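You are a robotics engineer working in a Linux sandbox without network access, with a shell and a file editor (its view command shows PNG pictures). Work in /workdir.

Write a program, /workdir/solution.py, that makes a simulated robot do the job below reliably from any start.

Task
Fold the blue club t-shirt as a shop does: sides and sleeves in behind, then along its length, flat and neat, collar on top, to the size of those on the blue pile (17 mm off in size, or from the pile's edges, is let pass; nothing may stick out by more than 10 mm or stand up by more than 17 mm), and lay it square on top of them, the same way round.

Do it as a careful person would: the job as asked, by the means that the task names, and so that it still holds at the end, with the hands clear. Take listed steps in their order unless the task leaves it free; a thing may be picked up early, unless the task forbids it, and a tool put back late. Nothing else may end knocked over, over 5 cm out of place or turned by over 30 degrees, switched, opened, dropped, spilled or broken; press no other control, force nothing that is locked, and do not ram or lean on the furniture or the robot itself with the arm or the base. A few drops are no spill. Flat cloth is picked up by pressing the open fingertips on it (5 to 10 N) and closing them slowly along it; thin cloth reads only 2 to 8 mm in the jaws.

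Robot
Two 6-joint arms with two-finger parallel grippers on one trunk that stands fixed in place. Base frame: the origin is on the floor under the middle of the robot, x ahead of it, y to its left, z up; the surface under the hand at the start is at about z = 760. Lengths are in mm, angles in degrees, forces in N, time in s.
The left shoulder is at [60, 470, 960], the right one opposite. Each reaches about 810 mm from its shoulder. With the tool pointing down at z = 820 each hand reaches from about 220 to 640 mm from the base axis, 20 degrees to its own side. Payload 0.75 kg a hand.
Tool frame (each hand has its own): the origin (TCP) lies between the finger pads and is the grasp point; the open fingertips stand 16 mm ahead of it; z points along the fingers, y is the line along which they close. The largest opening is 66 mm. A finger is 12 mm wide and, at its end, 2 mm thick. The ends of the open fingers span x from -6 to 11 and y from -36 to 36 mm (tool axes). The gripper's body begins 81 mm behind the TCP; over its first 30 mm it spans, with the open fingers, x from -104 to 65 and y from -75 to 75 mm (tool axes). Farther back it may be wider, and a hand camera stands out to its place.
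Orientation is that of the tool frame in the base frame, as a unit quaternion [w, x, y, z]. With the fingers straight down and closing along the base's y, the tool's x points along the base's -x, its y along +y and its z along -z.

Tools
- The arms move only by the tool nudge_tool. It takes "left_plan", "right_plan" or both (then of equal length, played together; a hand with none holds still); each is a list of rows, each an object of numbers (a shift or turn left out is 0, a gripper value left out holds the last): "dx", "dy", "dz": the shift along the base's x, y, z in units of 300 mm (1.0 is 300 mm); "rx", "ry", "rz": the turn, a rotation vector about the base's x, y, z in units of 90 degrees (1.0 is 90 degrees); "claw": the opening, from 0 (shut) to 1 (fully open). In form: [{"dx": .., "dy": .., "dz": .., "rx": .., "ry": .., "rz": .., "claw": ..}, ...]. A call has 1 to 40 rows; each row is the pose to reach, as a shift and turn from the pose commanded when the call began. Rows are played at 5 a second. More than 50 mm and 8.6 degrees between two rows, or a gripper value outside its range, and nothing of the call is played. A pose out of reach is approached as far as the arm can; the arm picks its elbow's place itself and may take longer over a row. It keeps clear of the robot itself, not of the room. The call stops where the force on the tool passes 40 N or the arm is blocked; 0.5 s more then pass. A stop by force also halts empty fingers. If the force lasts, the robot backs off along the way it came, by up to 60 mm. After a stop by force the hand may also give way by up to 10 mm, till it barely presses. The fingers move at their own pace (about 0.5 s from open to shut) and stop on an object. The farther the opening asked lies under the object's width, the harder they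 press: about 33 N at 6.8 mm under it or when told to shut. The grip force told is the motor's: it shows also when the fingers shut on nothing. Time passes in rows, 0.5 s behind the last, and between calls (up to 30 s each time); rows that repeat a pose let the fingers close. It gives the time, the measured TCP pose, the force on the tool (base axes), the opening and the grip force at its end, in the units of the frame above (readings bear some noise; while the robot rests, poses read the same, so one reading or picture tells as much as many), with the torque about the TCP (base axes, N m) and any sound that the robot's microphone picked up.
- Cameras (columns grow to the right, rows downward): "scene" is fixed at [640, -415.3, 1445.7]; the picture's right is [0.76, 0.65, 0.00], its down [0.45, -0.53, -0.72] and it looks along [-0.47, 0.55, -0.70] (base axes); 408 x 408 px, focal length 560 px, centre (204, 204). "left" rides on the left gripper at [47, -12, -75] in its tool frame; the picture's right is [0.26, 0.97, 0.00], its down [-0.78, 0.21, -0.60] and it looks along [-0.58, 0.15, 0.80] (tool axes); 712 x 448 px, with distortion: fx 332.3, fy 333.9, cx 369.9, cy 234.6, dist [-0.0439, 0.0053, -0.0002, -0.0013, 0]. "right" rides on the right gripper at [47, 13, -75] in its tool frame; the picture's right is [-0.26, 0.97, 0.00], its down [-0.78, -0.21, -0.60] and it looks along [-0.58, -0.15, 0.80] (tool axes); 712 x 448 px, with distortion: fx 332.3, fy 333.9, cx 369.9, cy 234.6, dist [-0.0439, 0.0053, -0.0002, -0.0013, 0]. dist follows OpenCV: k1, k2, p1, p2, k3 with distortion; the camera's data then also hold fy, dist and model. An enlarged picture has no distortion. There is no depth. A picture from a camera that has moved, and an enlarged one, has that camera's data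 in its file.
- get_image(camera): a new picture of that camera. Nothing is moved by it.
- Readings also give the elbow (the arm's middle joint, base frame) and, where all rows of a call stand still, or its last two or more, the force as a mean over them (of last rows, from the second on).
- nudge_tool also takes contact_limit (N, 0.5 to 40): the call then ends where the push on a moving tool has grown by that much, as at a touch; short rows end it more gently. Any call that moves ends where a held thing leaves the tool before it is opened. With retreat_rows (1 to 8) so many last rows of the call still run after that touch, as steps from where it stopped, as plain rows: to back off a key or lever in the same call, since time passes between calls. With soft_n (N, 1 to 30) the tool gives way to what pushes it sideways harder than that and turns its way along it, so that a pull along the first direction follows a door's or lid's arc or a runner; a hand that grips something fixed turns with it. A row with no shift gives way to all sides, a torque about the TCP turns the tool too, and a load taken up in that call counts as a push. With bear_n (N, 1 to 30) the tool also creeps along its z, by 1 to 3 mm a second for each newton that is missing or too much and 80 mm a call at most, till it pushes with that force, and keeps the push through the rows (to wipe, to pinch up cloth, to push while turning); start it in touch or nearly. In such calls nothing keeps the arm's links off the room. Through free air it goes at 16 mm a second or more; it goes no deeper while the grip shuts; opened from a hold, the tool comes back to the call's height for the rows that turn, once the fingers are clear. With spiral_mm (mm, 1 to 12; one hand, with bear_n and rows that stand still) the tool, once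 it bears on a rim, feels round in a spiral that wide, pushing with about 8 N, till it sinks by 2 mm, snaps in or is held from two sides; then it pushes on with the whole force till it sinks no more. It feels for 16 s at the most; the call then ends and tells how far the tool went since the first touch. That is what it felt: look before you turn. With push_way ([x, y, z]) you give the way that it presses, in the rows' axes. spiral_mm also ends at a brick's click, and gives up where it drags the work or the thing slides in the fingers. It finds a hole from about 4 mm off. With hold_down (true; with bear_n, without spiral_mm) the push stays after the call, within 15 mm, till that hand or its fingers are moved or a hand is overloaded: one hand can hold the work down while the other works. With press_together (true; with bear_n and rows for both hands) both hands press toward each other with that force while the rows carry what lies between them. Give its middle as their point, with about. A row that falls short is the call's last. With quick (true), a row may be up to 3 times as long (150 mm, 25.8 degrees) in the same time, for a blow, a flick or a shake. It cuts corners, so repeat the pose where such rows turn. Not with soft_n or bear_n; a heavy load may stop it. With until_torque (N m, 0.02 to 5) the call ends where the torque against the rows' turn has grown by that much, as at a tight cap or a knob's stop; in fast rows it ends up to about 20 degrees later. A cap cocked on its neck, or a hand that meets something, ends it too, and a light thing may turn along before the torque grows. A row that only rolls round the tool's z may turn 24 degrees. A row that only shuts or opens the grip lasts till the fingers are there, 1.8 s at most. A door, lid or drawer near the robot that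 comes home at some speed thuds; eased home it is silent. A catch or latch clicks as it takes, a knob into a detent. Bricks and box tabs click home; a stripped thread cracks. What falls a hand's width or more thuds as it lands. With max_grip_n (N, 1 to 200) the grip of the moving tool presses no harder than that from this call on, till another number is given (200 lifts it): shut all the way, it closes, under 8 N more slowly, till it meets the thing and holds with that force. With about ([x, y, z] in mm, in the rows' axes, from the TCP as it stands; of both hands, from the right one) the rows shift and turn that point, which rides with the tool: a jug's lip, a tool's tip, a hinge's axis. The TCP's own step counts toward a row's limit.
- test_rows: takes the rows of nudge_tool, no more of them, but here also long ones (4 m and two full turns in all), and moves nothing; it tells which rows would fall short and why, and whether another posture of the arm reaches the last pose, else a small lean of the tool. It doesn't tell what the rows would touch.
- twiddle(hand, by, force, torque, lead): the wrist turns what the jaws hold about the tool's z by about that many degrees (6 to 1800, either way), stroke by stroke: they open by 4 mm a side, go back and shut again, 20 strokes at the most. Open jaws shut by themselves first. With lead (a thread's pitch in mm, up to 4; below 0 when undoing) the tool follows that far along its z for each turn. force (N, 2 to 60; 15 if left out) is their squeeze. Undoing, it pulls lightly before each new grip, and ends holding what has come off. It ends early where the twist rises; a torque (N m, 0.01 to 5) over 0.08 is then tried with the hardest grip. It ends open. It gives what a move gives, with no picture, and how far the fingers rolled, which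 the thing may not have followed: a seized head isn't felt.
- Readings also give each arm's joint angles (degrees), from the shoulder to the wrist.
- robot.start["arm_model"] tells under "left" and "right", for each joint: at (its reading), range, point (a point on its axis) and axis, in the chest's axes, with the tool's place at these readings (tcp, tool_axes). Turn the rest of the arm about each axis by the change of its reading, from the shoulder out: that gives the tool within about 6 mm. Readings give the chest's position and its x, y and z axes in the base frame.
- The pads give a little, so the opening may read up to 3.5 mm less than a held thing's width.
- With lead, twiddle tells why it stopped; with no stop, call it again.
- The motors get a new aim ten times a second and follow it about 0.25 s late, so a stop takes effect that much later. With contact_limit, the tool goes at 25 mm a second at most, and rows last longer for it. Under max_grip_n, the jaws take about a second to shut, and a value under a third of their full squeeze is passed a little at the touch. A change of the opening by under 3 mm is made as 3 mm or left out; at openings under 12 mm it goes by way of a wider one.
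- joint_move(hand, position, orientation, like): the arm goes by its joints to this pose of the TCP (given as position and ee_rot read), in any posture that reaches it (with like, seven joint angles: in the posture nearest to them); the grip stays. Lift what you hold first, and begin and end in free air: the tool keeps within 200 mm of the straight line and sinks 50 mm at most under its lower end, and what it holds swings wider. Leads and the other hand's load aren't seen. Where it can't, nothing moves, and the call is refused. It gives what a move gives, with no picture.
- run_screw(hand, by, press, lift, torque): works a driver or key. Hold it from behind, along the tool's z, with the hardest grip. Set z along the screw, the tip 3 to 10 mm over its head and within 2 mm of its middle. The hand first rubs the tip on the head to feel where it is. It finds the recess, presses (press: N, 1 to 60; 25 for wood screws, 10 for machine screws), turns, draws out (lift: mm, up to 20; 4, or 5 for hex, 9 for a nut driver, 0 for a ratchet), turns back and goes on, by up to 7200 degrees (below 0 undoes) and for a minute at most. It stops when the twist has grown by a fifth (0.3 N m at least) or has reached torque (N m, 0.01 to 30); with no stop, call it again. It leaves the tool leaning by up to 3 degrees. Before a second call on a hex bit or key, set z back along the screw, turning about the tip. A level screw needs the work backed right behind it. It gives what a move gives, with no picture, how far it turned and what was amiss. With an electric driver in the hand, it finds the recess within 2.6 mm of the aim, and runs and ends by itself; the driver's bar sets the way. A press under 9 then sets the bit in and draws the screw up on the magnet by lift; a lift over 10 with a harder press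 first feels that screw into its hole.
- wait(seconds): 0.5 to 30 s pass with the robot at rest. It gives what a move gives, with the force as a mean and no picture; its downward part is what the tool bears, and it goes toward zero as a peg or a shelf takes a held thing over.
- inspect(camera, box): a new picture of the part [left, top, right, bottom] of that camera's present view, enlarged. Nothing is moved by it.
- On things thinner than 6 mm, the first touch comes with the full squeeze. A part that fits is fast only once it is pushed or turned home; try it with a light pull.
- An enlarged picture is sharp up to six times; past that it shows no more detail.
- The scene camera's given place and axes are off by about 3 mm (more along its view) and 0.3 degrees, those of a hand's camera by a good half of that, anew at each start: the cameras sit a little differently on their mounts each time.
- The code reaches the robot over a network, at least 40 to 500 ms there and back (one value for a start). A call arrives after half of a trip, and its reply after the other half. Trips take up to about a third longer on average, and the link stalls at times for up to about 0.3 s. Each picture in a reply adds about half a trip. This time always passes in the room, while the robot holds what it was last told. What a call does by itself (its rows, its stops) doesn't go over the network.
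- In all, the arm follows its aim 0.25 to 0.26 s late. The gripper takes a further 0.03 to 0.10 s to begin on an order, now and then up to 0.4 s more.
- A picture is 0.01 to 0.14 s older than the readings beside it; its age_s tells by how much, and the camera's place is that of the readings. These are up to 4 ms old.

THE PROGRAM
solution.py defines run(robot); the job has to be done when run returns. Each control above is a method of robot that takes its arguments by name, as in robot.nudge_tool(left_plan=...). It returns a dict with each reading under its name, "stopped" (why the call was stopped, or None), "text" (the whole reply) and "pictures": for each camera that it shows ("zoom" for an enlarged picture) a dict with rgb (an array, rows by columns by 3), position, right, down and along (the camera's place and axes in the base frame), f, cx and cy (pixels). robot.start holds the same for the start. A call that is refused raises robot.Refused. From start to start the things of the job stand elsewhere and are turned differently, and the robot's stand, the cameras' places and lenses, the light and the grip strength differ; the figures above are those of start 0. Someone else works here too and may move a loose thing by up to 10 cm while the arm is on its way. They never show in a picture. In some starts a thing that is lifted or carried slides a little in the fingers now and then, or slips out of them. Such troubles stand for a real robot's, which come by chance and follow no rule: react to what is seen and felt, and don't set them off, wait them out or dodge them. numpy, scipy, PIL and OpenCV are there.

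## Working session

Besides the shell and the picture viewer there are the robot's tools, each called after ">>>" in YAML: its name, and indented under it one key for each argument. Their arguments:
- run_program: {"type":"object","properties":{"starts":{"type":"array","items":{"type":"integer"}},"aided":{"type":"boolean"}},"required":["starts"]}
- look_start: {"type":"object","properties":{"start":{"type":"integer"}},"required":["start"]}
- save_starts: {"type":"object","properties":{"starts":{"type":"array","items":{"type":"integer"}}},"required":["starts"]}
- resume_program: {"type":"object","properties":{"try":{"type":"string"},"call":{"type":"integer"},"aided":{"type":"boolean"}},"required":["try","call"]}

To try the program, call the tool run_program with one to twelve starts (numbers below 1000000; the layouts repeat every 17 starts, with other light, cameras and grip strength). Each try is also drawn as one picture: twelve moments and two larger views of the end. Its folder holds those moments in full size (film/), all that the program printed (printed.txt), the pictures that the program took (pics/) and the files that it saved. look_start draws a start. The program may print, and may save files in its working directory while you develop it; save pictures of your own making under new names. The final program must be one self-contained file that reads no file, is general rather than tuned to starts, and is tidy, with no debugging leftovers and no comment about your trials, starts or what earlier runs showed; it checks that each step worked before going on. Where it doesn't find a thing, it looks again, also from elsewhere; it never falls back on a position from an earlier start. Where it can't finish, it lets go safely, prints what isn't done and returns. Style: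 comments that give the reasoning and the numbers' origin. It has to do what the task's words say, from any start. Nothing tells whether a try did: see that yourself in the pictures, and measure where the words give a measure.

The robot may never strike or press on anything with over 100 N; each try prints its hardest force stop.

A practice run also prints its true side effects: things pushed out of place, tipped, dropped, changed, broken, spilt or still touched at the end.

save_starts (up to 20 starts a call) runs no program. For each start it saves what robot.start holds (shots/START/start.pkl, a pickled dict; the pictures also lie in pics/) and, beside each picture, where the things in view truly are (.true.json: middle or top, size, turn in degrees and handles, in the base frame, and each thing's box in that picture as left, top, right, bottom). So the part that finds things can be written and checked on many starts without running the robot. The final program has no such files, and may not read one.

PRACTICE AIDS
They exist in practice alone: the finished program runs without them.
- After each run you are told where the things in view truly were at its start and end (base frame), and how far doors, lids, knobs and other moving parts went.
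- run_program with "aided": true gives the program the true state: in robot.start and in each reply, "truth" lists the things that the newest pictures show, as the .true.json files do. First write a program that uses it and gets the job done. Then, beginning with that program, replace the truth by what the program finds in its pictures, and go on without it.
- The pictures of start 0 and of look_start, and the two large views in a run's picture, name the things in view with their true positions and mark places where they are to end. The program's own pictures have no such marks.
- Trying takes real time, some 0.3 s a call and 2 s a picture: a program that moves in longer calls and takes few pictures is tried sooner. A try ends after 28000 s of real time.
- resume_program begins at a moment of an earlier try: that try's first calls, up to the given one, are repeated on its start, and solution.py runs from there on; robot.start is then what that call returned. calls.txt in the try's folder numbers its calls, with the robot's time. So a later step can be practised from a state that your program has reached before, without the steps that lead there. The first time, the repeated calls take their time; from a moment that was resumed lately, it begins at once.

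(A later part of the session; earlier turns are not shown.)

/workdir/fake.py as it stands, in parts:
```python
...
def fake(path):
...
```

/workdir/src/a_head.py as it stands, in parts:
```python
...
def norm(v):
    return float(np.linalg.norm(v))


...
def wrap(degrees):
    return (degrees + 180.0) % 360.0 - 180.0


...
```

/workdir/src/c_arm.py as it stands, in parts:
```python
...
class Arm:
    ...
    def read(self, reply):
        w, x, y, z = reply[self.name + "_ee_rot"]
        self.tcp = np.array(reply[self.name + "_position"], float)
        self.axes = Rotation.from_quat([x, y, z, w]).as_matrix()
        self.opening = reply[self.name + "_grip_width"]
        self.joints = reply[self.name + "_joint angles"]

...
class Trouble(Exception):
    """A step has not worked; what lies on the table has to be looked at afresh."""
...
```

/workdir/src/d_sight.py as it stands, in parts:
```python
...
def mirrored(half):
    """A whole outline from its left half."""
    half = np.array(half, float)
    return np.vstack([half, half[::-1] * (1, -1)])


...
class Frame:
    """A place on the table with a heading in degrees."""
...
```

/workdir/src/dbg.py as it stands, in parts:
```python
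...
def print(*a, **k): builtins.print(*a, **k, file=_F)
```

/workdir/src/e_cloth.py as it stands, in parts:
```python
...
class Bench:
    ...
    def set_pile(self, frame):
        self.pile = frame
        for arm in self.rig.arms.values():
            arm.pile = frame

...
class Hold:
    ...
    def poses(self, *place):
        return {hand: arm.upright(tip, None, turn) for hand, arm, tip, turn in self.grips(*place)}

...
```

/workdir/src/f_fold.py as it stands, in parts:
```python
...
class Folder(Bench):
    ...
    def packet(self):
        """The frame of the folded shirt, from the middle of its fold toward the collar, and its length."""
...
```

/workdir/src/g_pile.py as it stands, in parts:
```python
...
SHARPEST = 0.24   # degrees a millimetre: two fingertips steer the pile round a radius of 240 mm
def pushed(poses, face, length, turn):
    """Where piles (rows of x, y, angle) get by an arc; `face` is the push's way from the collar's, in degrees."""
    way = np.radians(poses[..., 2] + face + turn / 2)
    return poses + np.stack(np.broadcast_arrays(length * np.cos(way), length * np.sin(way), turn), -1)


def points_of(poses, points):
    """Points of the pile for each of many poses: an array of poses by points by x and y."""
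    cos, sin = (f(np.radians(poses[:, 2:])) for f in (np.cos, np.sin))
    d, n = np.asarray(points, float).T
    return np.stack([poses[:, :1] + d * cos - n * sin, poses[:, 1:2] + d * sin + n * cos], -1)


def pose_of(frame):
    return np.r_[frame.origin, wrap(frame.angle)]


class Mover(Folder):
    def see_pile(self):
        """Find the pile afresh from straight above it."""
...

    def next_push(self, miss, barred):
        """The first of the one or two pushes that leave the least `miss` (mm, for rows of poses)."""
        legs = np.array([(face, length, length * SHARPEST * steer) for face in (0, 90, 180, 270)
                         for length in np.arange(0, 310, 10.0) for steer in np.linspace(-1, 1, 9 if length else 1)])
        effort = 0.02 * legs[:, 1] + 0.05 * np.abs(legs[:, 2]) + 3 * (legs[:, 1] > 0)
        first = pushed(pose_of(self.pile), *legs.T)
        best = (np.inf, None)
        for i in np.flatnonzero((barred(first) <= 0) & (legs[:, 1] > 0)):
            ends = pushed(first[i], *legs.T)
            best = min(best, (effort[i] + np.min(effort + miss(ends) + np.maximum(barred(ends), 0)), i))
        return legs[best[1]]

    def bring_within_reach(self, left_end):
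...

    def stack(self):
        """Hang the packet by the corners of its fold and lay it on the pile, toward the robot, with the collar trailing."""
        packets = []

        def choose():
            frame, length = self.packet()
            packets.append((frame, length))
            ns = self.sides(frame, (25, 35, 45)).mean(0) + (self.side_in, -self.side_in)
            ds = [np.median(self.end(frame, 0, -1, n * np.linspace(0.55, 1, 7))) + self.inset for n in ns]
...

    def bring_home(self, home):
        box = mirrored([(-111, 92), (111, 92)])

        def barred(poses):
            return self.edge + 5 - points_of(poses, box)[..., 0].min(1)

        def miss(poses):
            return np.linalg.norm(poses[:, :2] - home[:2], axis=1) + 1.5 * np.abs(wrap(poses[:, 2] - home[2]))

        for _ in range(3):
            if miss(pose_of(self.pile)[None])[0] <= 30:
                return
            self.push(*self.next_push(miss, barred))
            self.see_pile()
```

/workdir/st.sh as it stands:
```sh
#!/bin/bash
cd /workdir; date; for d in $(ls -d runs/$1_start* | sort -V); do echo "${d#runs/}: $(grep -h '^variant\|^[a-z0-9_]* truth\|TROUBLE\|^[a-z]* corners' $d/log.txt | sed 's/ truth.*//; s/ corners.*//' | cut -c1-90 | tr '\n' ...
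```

```bash
cd /workdir && cat seq.py; ./st.sh 031; ./st.sh 032; python3 seq.py 032 170 0 1 2 3 5 7 8 9 12 13 15 16; python3 -c "
import cv2; print(cv2.imread('/workdir/v/m.png').shape)"
```

```text
import sys,glob,os,cv2,numpy as np,re
run=sys.argv[1]; ks=sys.argv[3:]; h=int(sys.argv[2]); rows=[]
for k in ks:
    fs=sorted([f for f in glob.glob(f'runs/{run}_start{k}/*.png') if os.path.exists(f[:-4]+'.views') and 'stacked' not in f and 'wiped' not in f],key=os.path.getmtime)
    names=[l.split()[0] for l in open(f'runs/{run}_start{k}/log.txt') if re.match(r'\S+ truth',l)]
    fs=[f'runs/{run}_start{k}/{n}.png' for n in names if n!='a_heap'] or fs
    ims=[]
    for f in fs:
        i=cv2.imread(f)[40:,90:620]; i=cv2.resize(i,(int(i.shape[1]*h/i.shape[0]),h),interpolation=cv2.INTER_AREA)
        cv2.putText(i,f'{k} '+os.path.basename(f)[:-4],(3,13),0,0.5,(0,255,255),2); ims.append(i)
    if ims: rows.append(np.hstack(ims))
w=max(r.shape[1] for r in rows)
cv2.imwrite('v/m.png',np.vstack([np.pad(r,((0,0),(0,w-r.shape[1]),(0,0))) for r in rows]))
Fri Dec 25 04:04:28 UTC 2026
031_start0: variant None b0_first b0_line b0_open b1_turn b2_turn b3_turn TROUBLE the cloth is out of reach trouble 
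031_start1: variant 25 b0_first b0_line b0_open b1_line b1_open b2_turn strip packet TROUBLE a move has failed: stopped in row 2 (left hand): the force on the tool passed its  trouble 
031_start2: variant None b0_first b0_line b0_open b1_first b1_line b1_open b2_first b2_line b2_open TROUBLE the shirt could not be spread out trouble 
031_start3: variant 25 b0_first b0_line b0_open b1_first b1_line b1_open b2_diag TROUBLE the cloth has slipped from the right hand b3_trouble TROUBLE the shirt could not be spread out trouble 
031_start5: variant None b0_first b0_line b0_open b1_first b1_line b1_open b2_line b2_open b3_turn strip packet TROUBLE a move has failed: stopped in row 7 (left hand): the force on the tool passed its  trouble 
031_start7: variant 25 b0_first b0_line b0_open b1_first b1_line b1_open b2_first b2_line b2_open TROUBLE the shirt could not be spread out trouble 
031_start8: variant None b0_first b0_line b0_open b1_first b1_line b1_open b2_turn b3_turn strip packet TROUBLE a move has failed: stopped in row 5 (left hand): the force on the tool passed its  trouble 
031_start9: variant 25 b0_first b0_line b0_open b1_first b1_line b1_open b2_turn b3_turn TROUBLE the shirt could not be spread out trouble 
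031_start12: variant None b0_first b0_line b0_open b1_turn b2_turn b3_turn strip packet TROUBLE a move has failed: stopped in row 2 (left hand): the force on the tool passed its  trouble 
031_start13: variant 25 b0_first b0_line b0_open b1_turn b2_turn b3_turn b4_first b4_line b4_open TROUBLE the shirt could not be spread out trouble 
031_start15: variant None b0_first b0_line b0_open b1_first b1_line b1_open b2_diag b3_first b3_line b3_open TROUBLE the shirt could not be spread out trouble 
031_start16: variant 25 b0_first b0_line b0_open b1_turn strip packet TROUBLE a move has failed: stopped in row 4 (left hand): the force on the tool passed its  trouble 
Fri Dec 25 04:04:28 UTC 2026
032_start0: variant None 3 b0_first b0_line b0_open b1_turn TROUBLE the fingers got no hold of the cloth b2_trouble b3_first b3_line b3_open b4_line b4_open b5_turn TROUBLE the shirt could not be spread out trouble 
032_start1: variant 25 3 b0_first b0_line b0_open b1_turn b2_turn b3_turn strip TROUBLE the sides are not folded in straight undone b4_first b4_line b4_open b5_line b5_open TROUBLE the shirt could not be spread out trouble 
032_start2: variant None 3 b0_first b0_line b0_open b1_first b1_line b1_open b2_diag b3_turn b4_turn strip packet TROUBLE in push a move has failed: the left arm fell short TROUBLE a move has failed: the left arm fell short trouble 
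032_start3: variant 25 3 b0_first b0_line b0_open b1_turn strip packet ready stacked home 
032_start5: variant None 7 b0_first b0_line b0_open b1_turn strip packet TROUBLE in push a move has failed: the left arm fell short TROUBLE a move has failed: the left arm fell short trouble 
032_start7: variant 25 7 b0_first b0_line b0_open b1_first b1_line b1_open b2_diag b3_turn b4_turn strip packet ready TROUBLE a move has failed: the right arm fell short 
032_start8: variant None 3 b0_first b0_line b0_open b1_first b1_line b1_open b2_turn b3_turn strip packet ready stacked TROUBLE the pile is not in view trouble 
032_start9: variant 25 3 TROUBLE a move has failed: stopped in row 3 (right hand): the held thing left the tool; th b0_trouble TROUBLE the fingers got no hold of the cloth b1_trouble b2_first b2_line b2_open b3_turn b4_turn b5_turn strip TROUBLE a move has failed: stopped in row 4 (right hand): the held thing left the tool; th TROUBLE a move has failed: the left arm fell short trouble 
032_start12: variant None 3 b0_first b0_line b0_open b1_turn strip packet ready TROUBLE a move has failed: stopped in row 5 (left hand): the held thing left the tool; the trouble 
032_start13: variant 25 3 b0_first b0_line b0_open b1_first b1_line b1_open b2_turn TROUBLE the fingers got no hold of the cloth b3_trouble b4_turn b5_first b5_line b5_open TROUBLE the shirt could not be spread out trouble 
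032_start15: variant None 7 b0_first b0_line b0_open b1_turn TROUBLE the cloth is out of reach undone b2_line b2_open b3_turn strip packet TROUBLE the pile could not be brought within reach trouble 
032_start16: variant 25 7 b0_first b0_line b0_open b1_turn strip packet ready TROUBLE a move has failed: the right arm fell short trouble 
(2040, 3500, 3)
```

View /workdir/v/m.png

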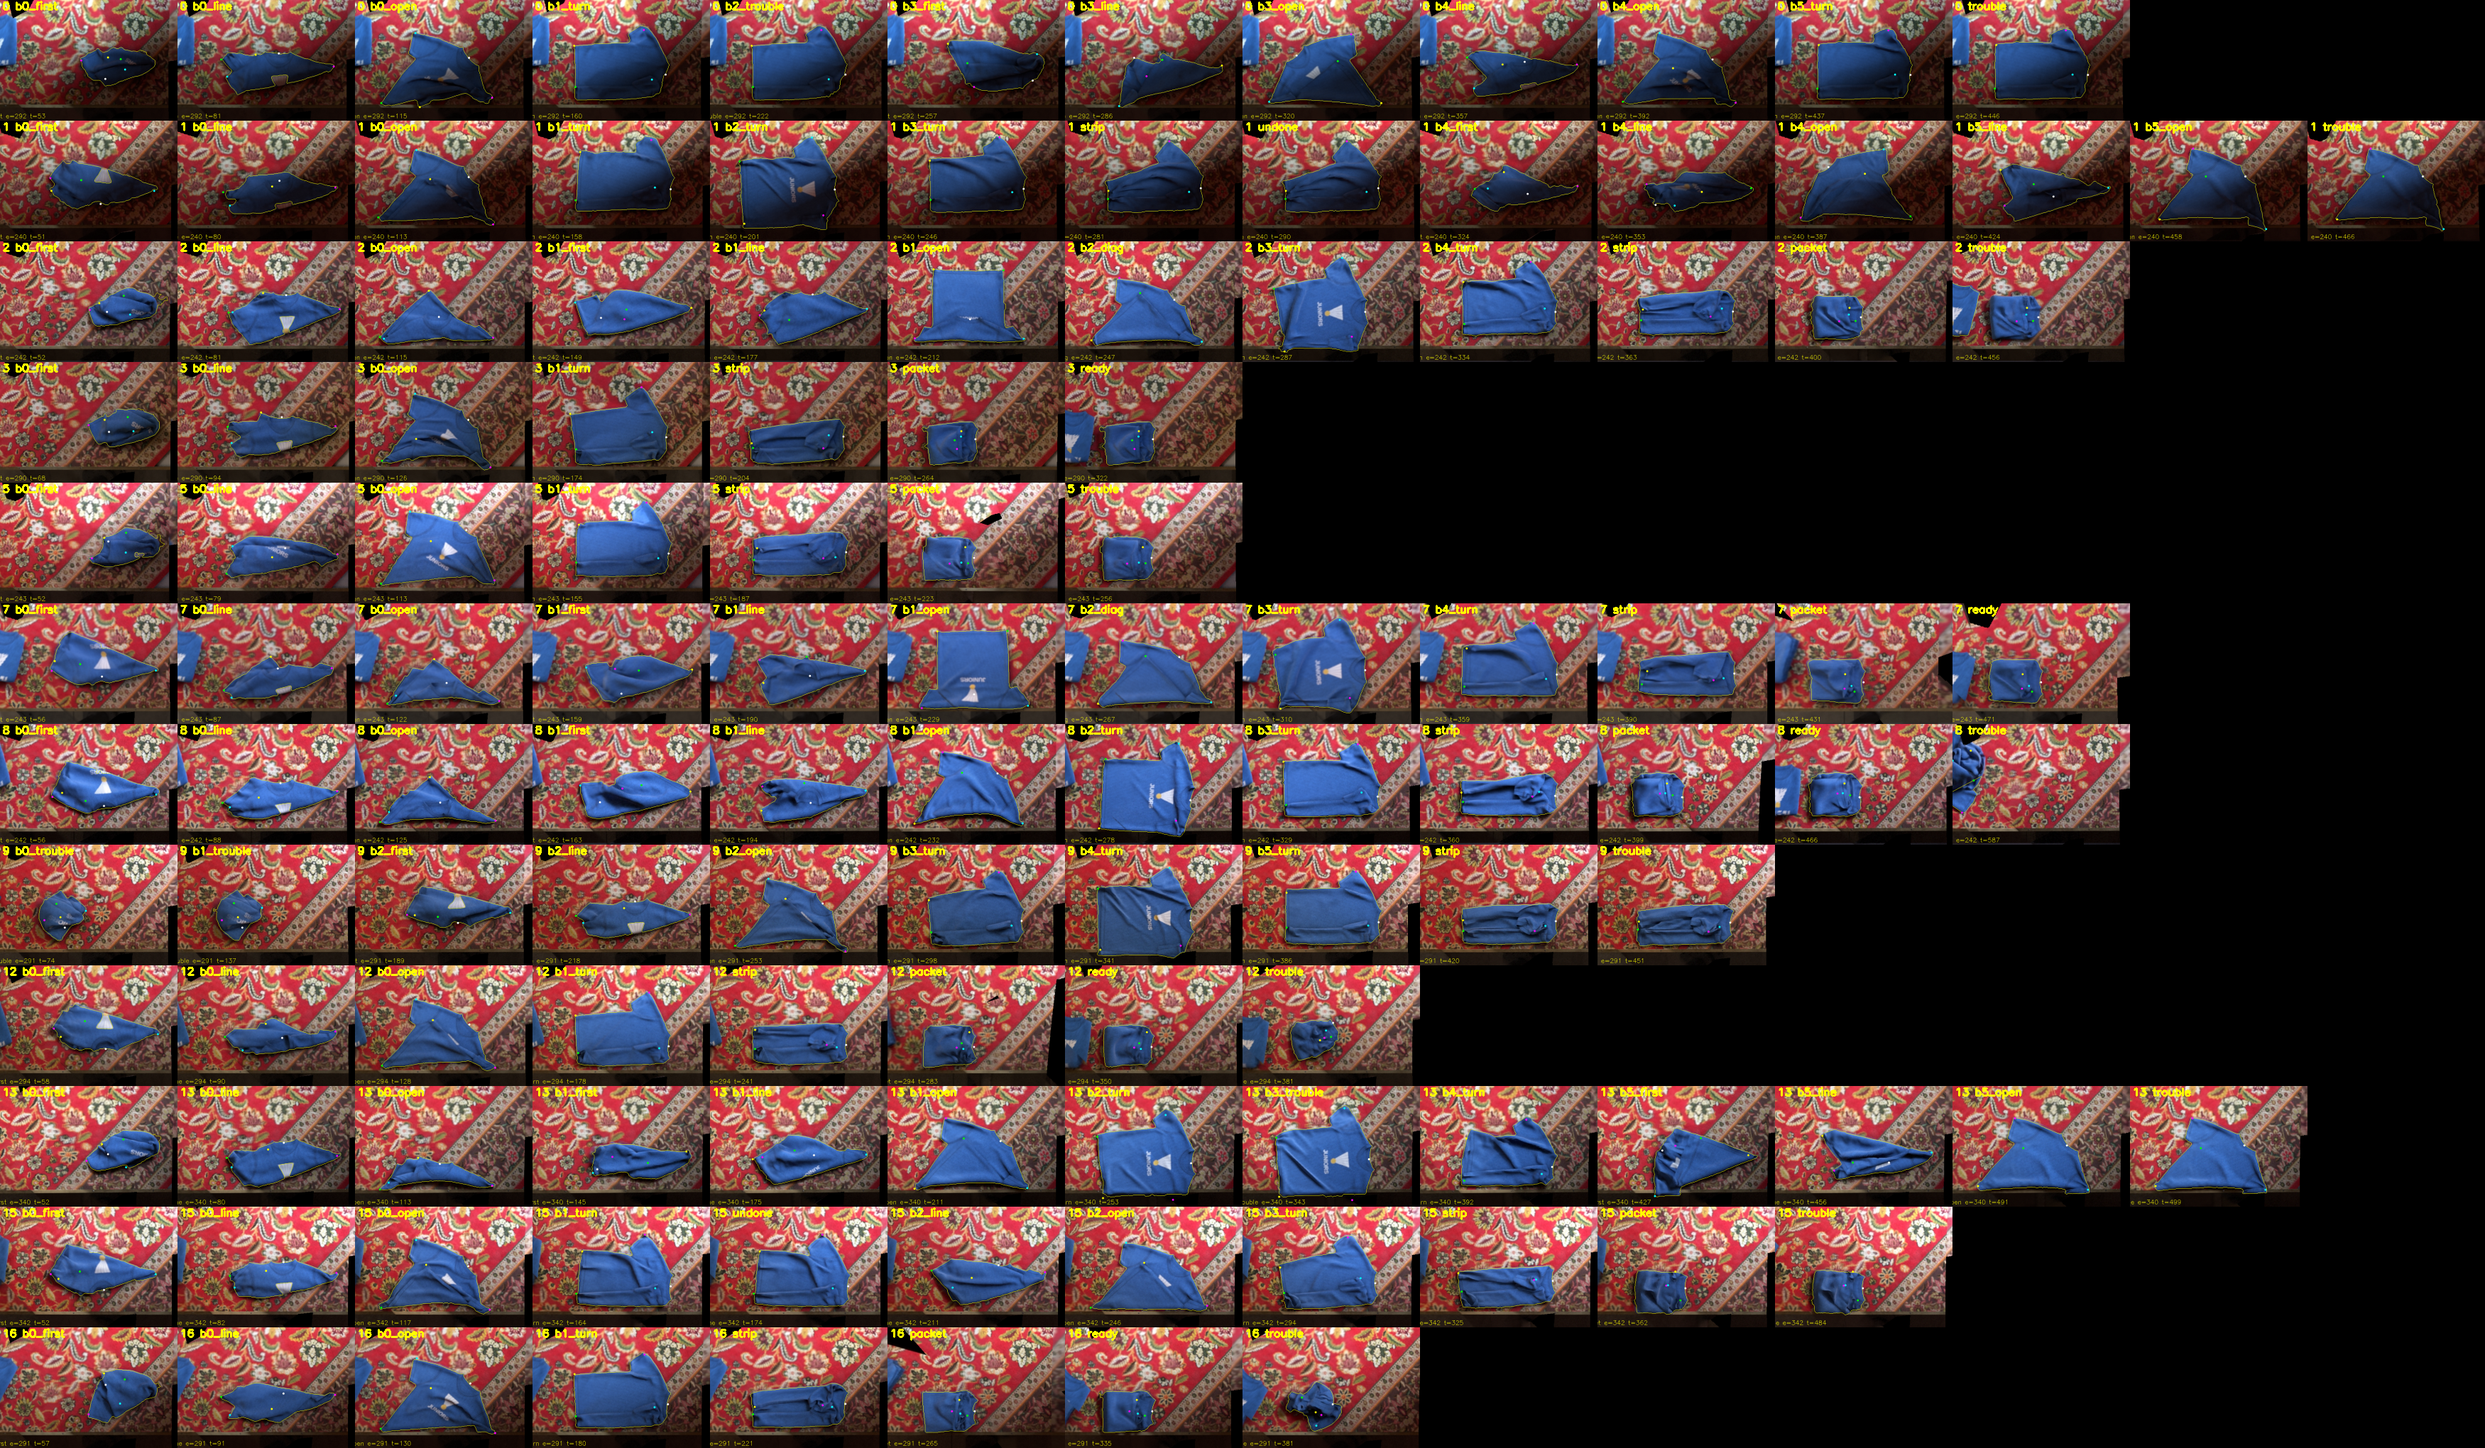

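```bash
cd /workdir && cat > t24.py <<'E'
exec(open('fake.py').read())
L={0:(294,572,216,1),1:(242,445,362,29),2:(243,506,416,25),3:(290,452,416,-2),4:(244,464,293,-27),5:(243,492,453,4),6:(243,427,360,-2),7:(243,476,192,-13),8:(244,517,263,17),9:(292,474,309,-24),10:(296,503,250,-5),11:(242,484,356,14),12:(294,488,257,18),13:(342,594,359,26),14:(292,577,222,-17),15:(342,566,253,-5),16:(291,532,238,-26)}
b=fake('runs/040_start5/packet.pkl')
def push(face,length,turn):
    e=pushed(pose_of(b.pile),face,length,turn); b.set_pile(Frame(e[:2],e[2])); log.append('%d/%d/%d'%(face,length,turn))
b.push=push; b.see_pile=lambda:None
for k,(e,x,y,a) in L.items():
    b.edge=e; b.set_pile(Frame((x,y),a)); log=[]
    try: b.bring_within_reach({242:-5,243:-5,244:-5,342:40}.get(e,15))
    except Trouble as t: log.append('FAIL')
    p=pose_of(b.pile); l1=log; log=[]
    b.bring_home(np.array([x,y,a])); print(k,e,l1,p,'home',log,pose_of(b.pile)-(x,y,a))
E
time python3 t24.py
```

```text
0 294 ['180/140/0', '270/50/-3'] [431.6 163.6  -2. ] home ['90/50/3', '0/140/0'] [ 0. -0.  0.]
1 242 ['180/50/-9', '270/180/-21'] [428.3 163.6  -1.6] home ['90/180/21', '0/50/9'] [ 0. -0.  0.]
2 243 ['180/120/-14', '270/200/-12'] [407.8 180.   -1.4] home ['90/200/12', '0/120/14'] [0. 0. 0.]
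3 290 ['270/270/0'] [442.6 146.2  -2. ] home ['90/270/0'] [0. 0. 0.]
4 244 ['270/140/25'] [429.2 157.4  -1.8] home ['90/140/-25'] [-0.  0.  0.]
5 243 ['180/50/-6', '270/290/0'] [431.9 162.3  -2. ] home ['90/290/0', '0/50/6'] [0. 0. 0.]
6 243 ['270/190/0'] [420.4 170.1  -2. ] home ['90/190/0'] [0. 0. 0.]
7 243 [] [476. 192. -13.] home [] [0. 0. 0.]
8 244 ['180/100/-6', '270/70/-12'] [425.7 169.   -1.6] home ['90/70/12', '0/100/6'] [0. 0. 0.]
9 292 ['270/170/20'] [433.4 143.9  -3.6] home ['90/170/-20'] [-0.  0.  0.]
10 296 ['180/40/2', '270/110/0'] [458.1 142.8  -2.6] home ['90/110/0', '0/40/-2'] [-0.  0.  0.]
11 242 ['180/70/-16', '270/160/0'] [406.5 189.4  -2.8] home ['90/160/0', '0/70/16'] [-0.  0.  0.]
12 294 ['180/60/-10', '270/80/-9'] [432.8 164.   -2.4] home ['90/80/9', '0/60/10'] [0. 0. 0.]
13 342 ['270/150/18', '180/10/-2', '180/30/-5', '0/10/1', '180/10/-1', 'FAIL'] [649.4 210.5  36.2] home ['90/160/-9', '0/30/0'] [-1.2  1.5  0.6]
14 292 ['270/60/14', '180/140/0'] [426.9 169.2  -2.6] home ['0/140/0', '90/60/-14'] [-0.  0.  0.]
15 342 ['180/100/6', '270/60/0', '270/10/-1', '270/20/-1'] [466.6 166.5  -2. ] home ['0/80/-14', '90/100/12'] [-2.3 -0.9  0.6]
16 291 ['270/80/19', '180/80/4'] [429.6 167.4  -2. ] home ['0/80/-4', '90/80/-19'] [0. 0. 0.]
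real	0m29.530s
user	0m27.933s
sys	0m1.770s
```

```bash
cd /workdir && python3 - <<'E'
p='src/g_pile.py'; s=open(p).read()
a=s.index("    def next_push(self"); b=s.index("    def stack(self):")
s=s[:a]+'''    def next_push(self, miss, right_bound):
        """The first of the one or two pushes that leave the least `miss` (mm, for rows of poses). The pile is
        kept on the table, left of `right_bound`, and no farther out than it stood, where other things lie."""
        box = mirrored([(-111, 92), (111, 92)])
        farthest = points_of(self.home[None], box)[..., 0].max() + 10

        def trespass(poses):
            x, y = points_of(poses, box).T
            return 5 * np.max([self.edge + 8 - x.min(0), x.max(0) - farthest, right_bound - y.min(0), 0 * x[0]], 0)

        legs = np.array([(face, length, length * SHARPEST * steer) for face in (0, 90, 180, 270)
                         for length in np.arange(0, 310, 10.0) for steer in np.linspace(-1, 1, 9 if length else 1)])
        effort = 0.02 * legs[:, 1] + 0.05 * np.abs(legs[:, 2]) + 4 * (legs[:, 1] > 0)
        first = pushed(pose_of(self.pile), *legs.T)
        costs = np.where(legs[:, 1] > 0, effort + trespass(first), np.inf)
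        for i in np.flatnonzero(legs[:, 1] > 0):
            ends = pushed(first[i], *legs.T)
            costs[i] += np.min(effort + miss(ends) + trespass(ends))
        return legs[np.argmin(costs)]

    def bring_within_reach(self, left_end):
        shoulder = self.rig.arms["right"].shoulder[:2]

        def miss(poses, slack=0.0):
            far = 0.8 * (np.linalg.norm(points_of(poses, [(112, -80)])[:, 0] - shoulder, axis=1) - 740)
            near = 255 - points_of(poses, mirrored([(-140, 78)]))[..., 0].min(1)
            askew = 2 * (np.abs(wrap(poses[:, 2] - 3)) - 5)
            return np.maximum(np.array([far, near, askew]) - slack, 0).sum(0)

        for _ in range(5):
            if miss(pose_of(self.pile)[None], 26.0)[0] <= 0:
                return
            self.push(*self.next_push(miss, left_end + 30))
            self.see_pile()
        raise Trouble("the pile could not be brought within reach")

'''+s[b:]
a=s.index("    def bring_home(self")
s=s[:a]+'''    def bring_home(self):
        def miss(poses):
            return np.linalg.norm(poses[:, :2] - self.home[:2], axis=1) + 1.5 * np.abs(wrap(poses[:, 2] - self.home[2]))

        for _ in range(4):
            if miss(pose_of(self.pile)[None])[0] <= 30:
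                return
            self.push(*self.next_push(miss, -100.0))
            self.see_pile()
'''
open(p,'w').write(s)
s=open('t24.py').read().replace("log=[]\n    try","log=[]; b.home=np.array([x,y,a])\n    try").replace("b.bring_home(np.array([x,y,a]))","b.bring_home()"); open('t24.py','w').write(s)
E
time python3 t24.py; grep -h -A0 'DBG pile \[\|DBG pushed\|TROUBLE' runs/03[29]_start{2,3,5,7,8,12,15,16}/log.txt 2>/dev/null | sed 's/array//g' | cut -c1-200
```

```text
0 294 ['180/140/0', '270/40/-2'] [431.9 173.6  -1.4] home ['90/40/2', '0/140/0'] [ 0. -0.  0.]
1 242 ['180/50/-9', '270/170/-20'] [428.4 173.7  -0.4] home ['90/170/20', '0/50/9'] [ 0. -0.  0.]
2 243 ['180/120/-14', '270/190/-11'] [408.  190.   -0.8] home ['90/190/11', '0/120/14'] [0. 0. 0.]
3 290 ['270/250/0'] [443.3 166.2  -2. ] home ['90/250/0'] [0. 0. 0.]
4 244 ['270/140/25'] [429.2 157.4  -1.8] home ['90/140/-25'] [-0.  0.  0.]
5 243 ['180/30/-5', '270/300/0'] [454.7 152.4  -1.4] home ['90/300/0', '0/30/5'] [0. 0. 0.]
6 243 ['270/180/0'] [420.7 180.1  -2. ] home ['90/180/0'] [0. 0. 0.]
7 243 [] [476. 192. -13.] home [] [0. 0. 0.]
8 244 ['180/110/-6', '270/50/-12'] [414.  187.1  -1.6] home ['90/50/12', '0/110/6'] [0. 0. 0.]
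9 292 ['270/170/20'] [433.4 143.9  -3.6] home ['90/170/-20'] [-0.  0.  0.]
10 296 ['270/90/0'] [495.2 160.3  -5. ] home ['90/90/0'] [0. 0. 0.]
11 242 ['180/70/-12', '270/170/0'] [418.8 176.7   1.4] home ['90/170/0', '0/70/12'] [-0.  0.  0.]
12 294 ['180/60/-7', '270/70/-12'] [435.4 172.3  -1.8] home ['90/70/12', '0/60/7'] [0. 0. 0.]
13 342 ['180/120/-28', '180/10/1', '270/170/0'] [463.5 165.2  -1. ] home ['90/170/0', '0/10/-1', '0/120/28'] [0. 0. 0.]
14 292 ['270/70/8', '180/120/7'] [441.9 164.2  -1.4] home ['0/120/-7', '90/70/-8'] [-0.  0.  0.]
15 342 ['270/90/5', '180/10/0', '180/90/0'] [462.4 163.4  -0.2] home ['0/90/-10', '90/100/6'] [-0.1  0.6  0. ]
16 291 ['270/100/24'] [507.8 141.   -2. ] home ['90/100/-24'] [0. 0. 0.]
DBG pile [502.7 416.2  25.6] [(([506., 416.]), 25.0, 0, 791.0), (([513., 422.]), 22.0, 0, 770.0)]
--
DBG pushed 180.0 70.0 -16.8 [435.8 395.5   8.8]
--
DBG pile [421.4 391.1  11.5] [(([422., 391.]), 11.0, 0, 791.0), (([434., 403.]), 9.0, 0, 770.0)]
--
TROUBLE in push a move has failed: the left arm fell short
--
TROUBLE a move has failed: the left arm fell short
--
DBG pile [448.2 413.7  -1.5] [(([452., 416.]), -2.0, 0, 791.0), (([462., 417.]), -4.0, 0, 770.0)]
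--
DBG pushed 270.0 40.0 -4.8 [445.5 373.8  -6.3]
--
DBG pile [442.4 374.6  -6.4] [(([446., 376.]), -7.0, 0, 791.0), (([456., 373.]), -9.0, 0, 770.0)]
--
DBG pushed 270.0 200.0 0.0 [420.1 175.8  -6.4]
--
DBG pile [425.7 171.4  -6.8] [(([430., 171.]), -7.0, 0, 791.0), (([439., 169.]), -9.0, 0, 770.0)]
--
DBG pushed 90.0 150.0 0.0 [443.5 320.3  -6.8]
--
DBG pile [425.4 321.5  -5.3] [(([422., 329.]), -4.0, 0, 791.0), (([443., 309.]), -8.0, 0, 770.0)]
--
DBG pushed 90.0 90.0 5.3999999999999995 [429.4 411.4   0.1]
--
DBG pile [425.4 413.7  -1.8] [(([419., 423.]), 2.0, 0, 791.0), (([444., 408.]), -2.0, 0, 770.0)]
--
DBG pile [490.4 452.    4.4] [(([492., 453.]), 4.0, 0, 791.0), (([504., 459.]), 1.0, 0, 770.0)]
--
TROUBLE in push a move has failed: the left arm fell short
--
TROUBLE a move has failed: the left arm fell short
--
DBG pile [491.9 452.7   3.8] [(([492., 453.]), 4.0, 0, 791.0), (([504., 459.]), 1.0, 0, 770.0)]
--
DBG pushed 270.0 180.0 -43.199999999999996 [436.8 281.3 -39.4]
--
DBG pile [443.2 281.  -40.2] [(([443., 280.]), -40.0, 0, 791.0), (([451., 282.]), -41.0, 0, 770.0)]
--
DBG pile [473.6 196.3 -11.9] [(([476., 192.]), -13.0, 0, 791.0), (([485., 191.]), -16.0, 0, 770.0)]
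--
DBG pushed 180.0 70.0 -8.4 [406.3 215.7 -20.3]
--
DBG pile [390.5 207.  -13.6] [(([388., 202.]), -13.0, 0, 791.0), (([402., 204.]), -17.0, 0, 770.0)]
--
TROUBLE a move has failed: the right arm fell short
--
DBG pile [514.8 262.6  17.6] [(([517., 263.]), 17.0, 0, 791.0), (([527., 274.]), 14.0, 0, 770.0)]
--
DBG pushed 180.0 100.0 -12.0 [416.9 242.4   5.6]
--
DBG pile [406.9 238.7   8.4] [(([407., 239.]), 8.0, 0, 791.0), (([419., 249.]), 5.0, 0, 770.0)]
--
DBG pushed 270.0 60.0 -10.799999999999999 [410.1 178.8  -2.4]
--
DBG pile [412.9 181.1  -3. ] [(([413., 181.]), -4.0, 0, 791.0), (([424., 182.]), -5.0, 0, 770.0)]
--
DBG pushed 0.0 130.0 31.2 [539.8 209.5  28.2]
--
TROUBLE the pile is not in view
--
DBG pile [484.8 257.   18.8] [(([488., 257.]), 18.0, 0, 791.0), (([497., 267.]), 16.0, 0, 770.0)]
--
DBG pushed 180.0 50.0 -12.0 [436.  245.9   6.8]
--
DBG pile [423.2 243.4  10.3] [(([425., 243.]), 10.0, 0, 791.0), (([436., 255.]), 7.0, 0, 770.0)]
--
DBG pushed 270.0 70.0 -16.8 [425.4 173.5  -6.5]
--
DBG pile [421.3 182.1  -6. ] [(([423., 181.]), -7.0, 0, 791.0), (([434., 178.]), -9.0, 0, 770.0)]
--
TROUBLE a move has failed: stopped in row 5 (left hand): the held thing left the tool; the commanded pose is now the measured one
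--
TROUBLE the cloth is out of reach
--
DBG pile [562.7 255.9  -5.1] [(([566., 253.]), -5.0, 0, 791.0), (([576., 251.]), -8.0, 0, 770.0)]
--
DBG pushed 90.0 60.0 -14.399999999999999 [575.5 314.6 -19.5]
--
DBG pile [575.2 311.5 -18. ] [(([578., 312.]), -18.0, 0, 791.0), (([585., 302.]), -18.0, 0, 770.0)]
--
DBG pushed 90.0 10.0 -0.6 [578.3 321.  -18.6]
--
DBG pile [575.5 317.3 -17.6] [(([578., 317.]), -17.0, 0, 791.0), (([586., 307.]), -18.0, 0, 770.0)]
--
DBG pushed 90.0 10.0 0.6 [578.5 326.9 -17. ]
--
DBG pile [576.3 325.7 -16.5] [(([579., 326.]), -16.0, 0, 791.0), (([587., 315.]), -16.0, 0, 770.0)]
--
DBG pushed 270.0 30.0 -7.199999999999999 [566.  297.5 -23.7]
--
DBG pile [568.6 312.1 -22. ] [(([571., 310.]), -23.0, 0, 791.0), (([582., 307.]), -20.0, 0, 770.0)]
--
DBG pushed 0.0 20.0 -4.8 [586.8 303.9 -26.8]
--
DBG pile [584.3 302.9 -27.9] [(([587., 300.]), -28.0, 0, 791.0), (([591., 305.]), -23.0, 0, 770.0)]
TROUBLE the pile could not be brought within reach
--
DBG pile [525.4 241.5 -25.2] [(([532., 238.]), -26.0, 0, 791.0), (([541., 242.]), -29.0, 0, 770.0)]
--
DBG pushed 180.0 40.0 -2.4 [489.6 259.2 -27.6]
--
DBG pile [464.5 248.4 -16.8] [(([464., 246.]), -16.0, 0, 791.0), (([483., 251.]), -23.0, 0, 770.0)]
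--
DBG pushed 270.0 50.0 -12.0 [445.1 202.3 -28.8]
--
DBG pile [438.5 208.6 -29. ] [(([439., 206.]), -28.0, 0, 791.0), (([456., 209.]), -34.0, 0, 770.0)]
--
TROUBLE a move has failed: the right arm fell short
real	0m38.765s
user	0m38.608s
sys	0m0.364s
```

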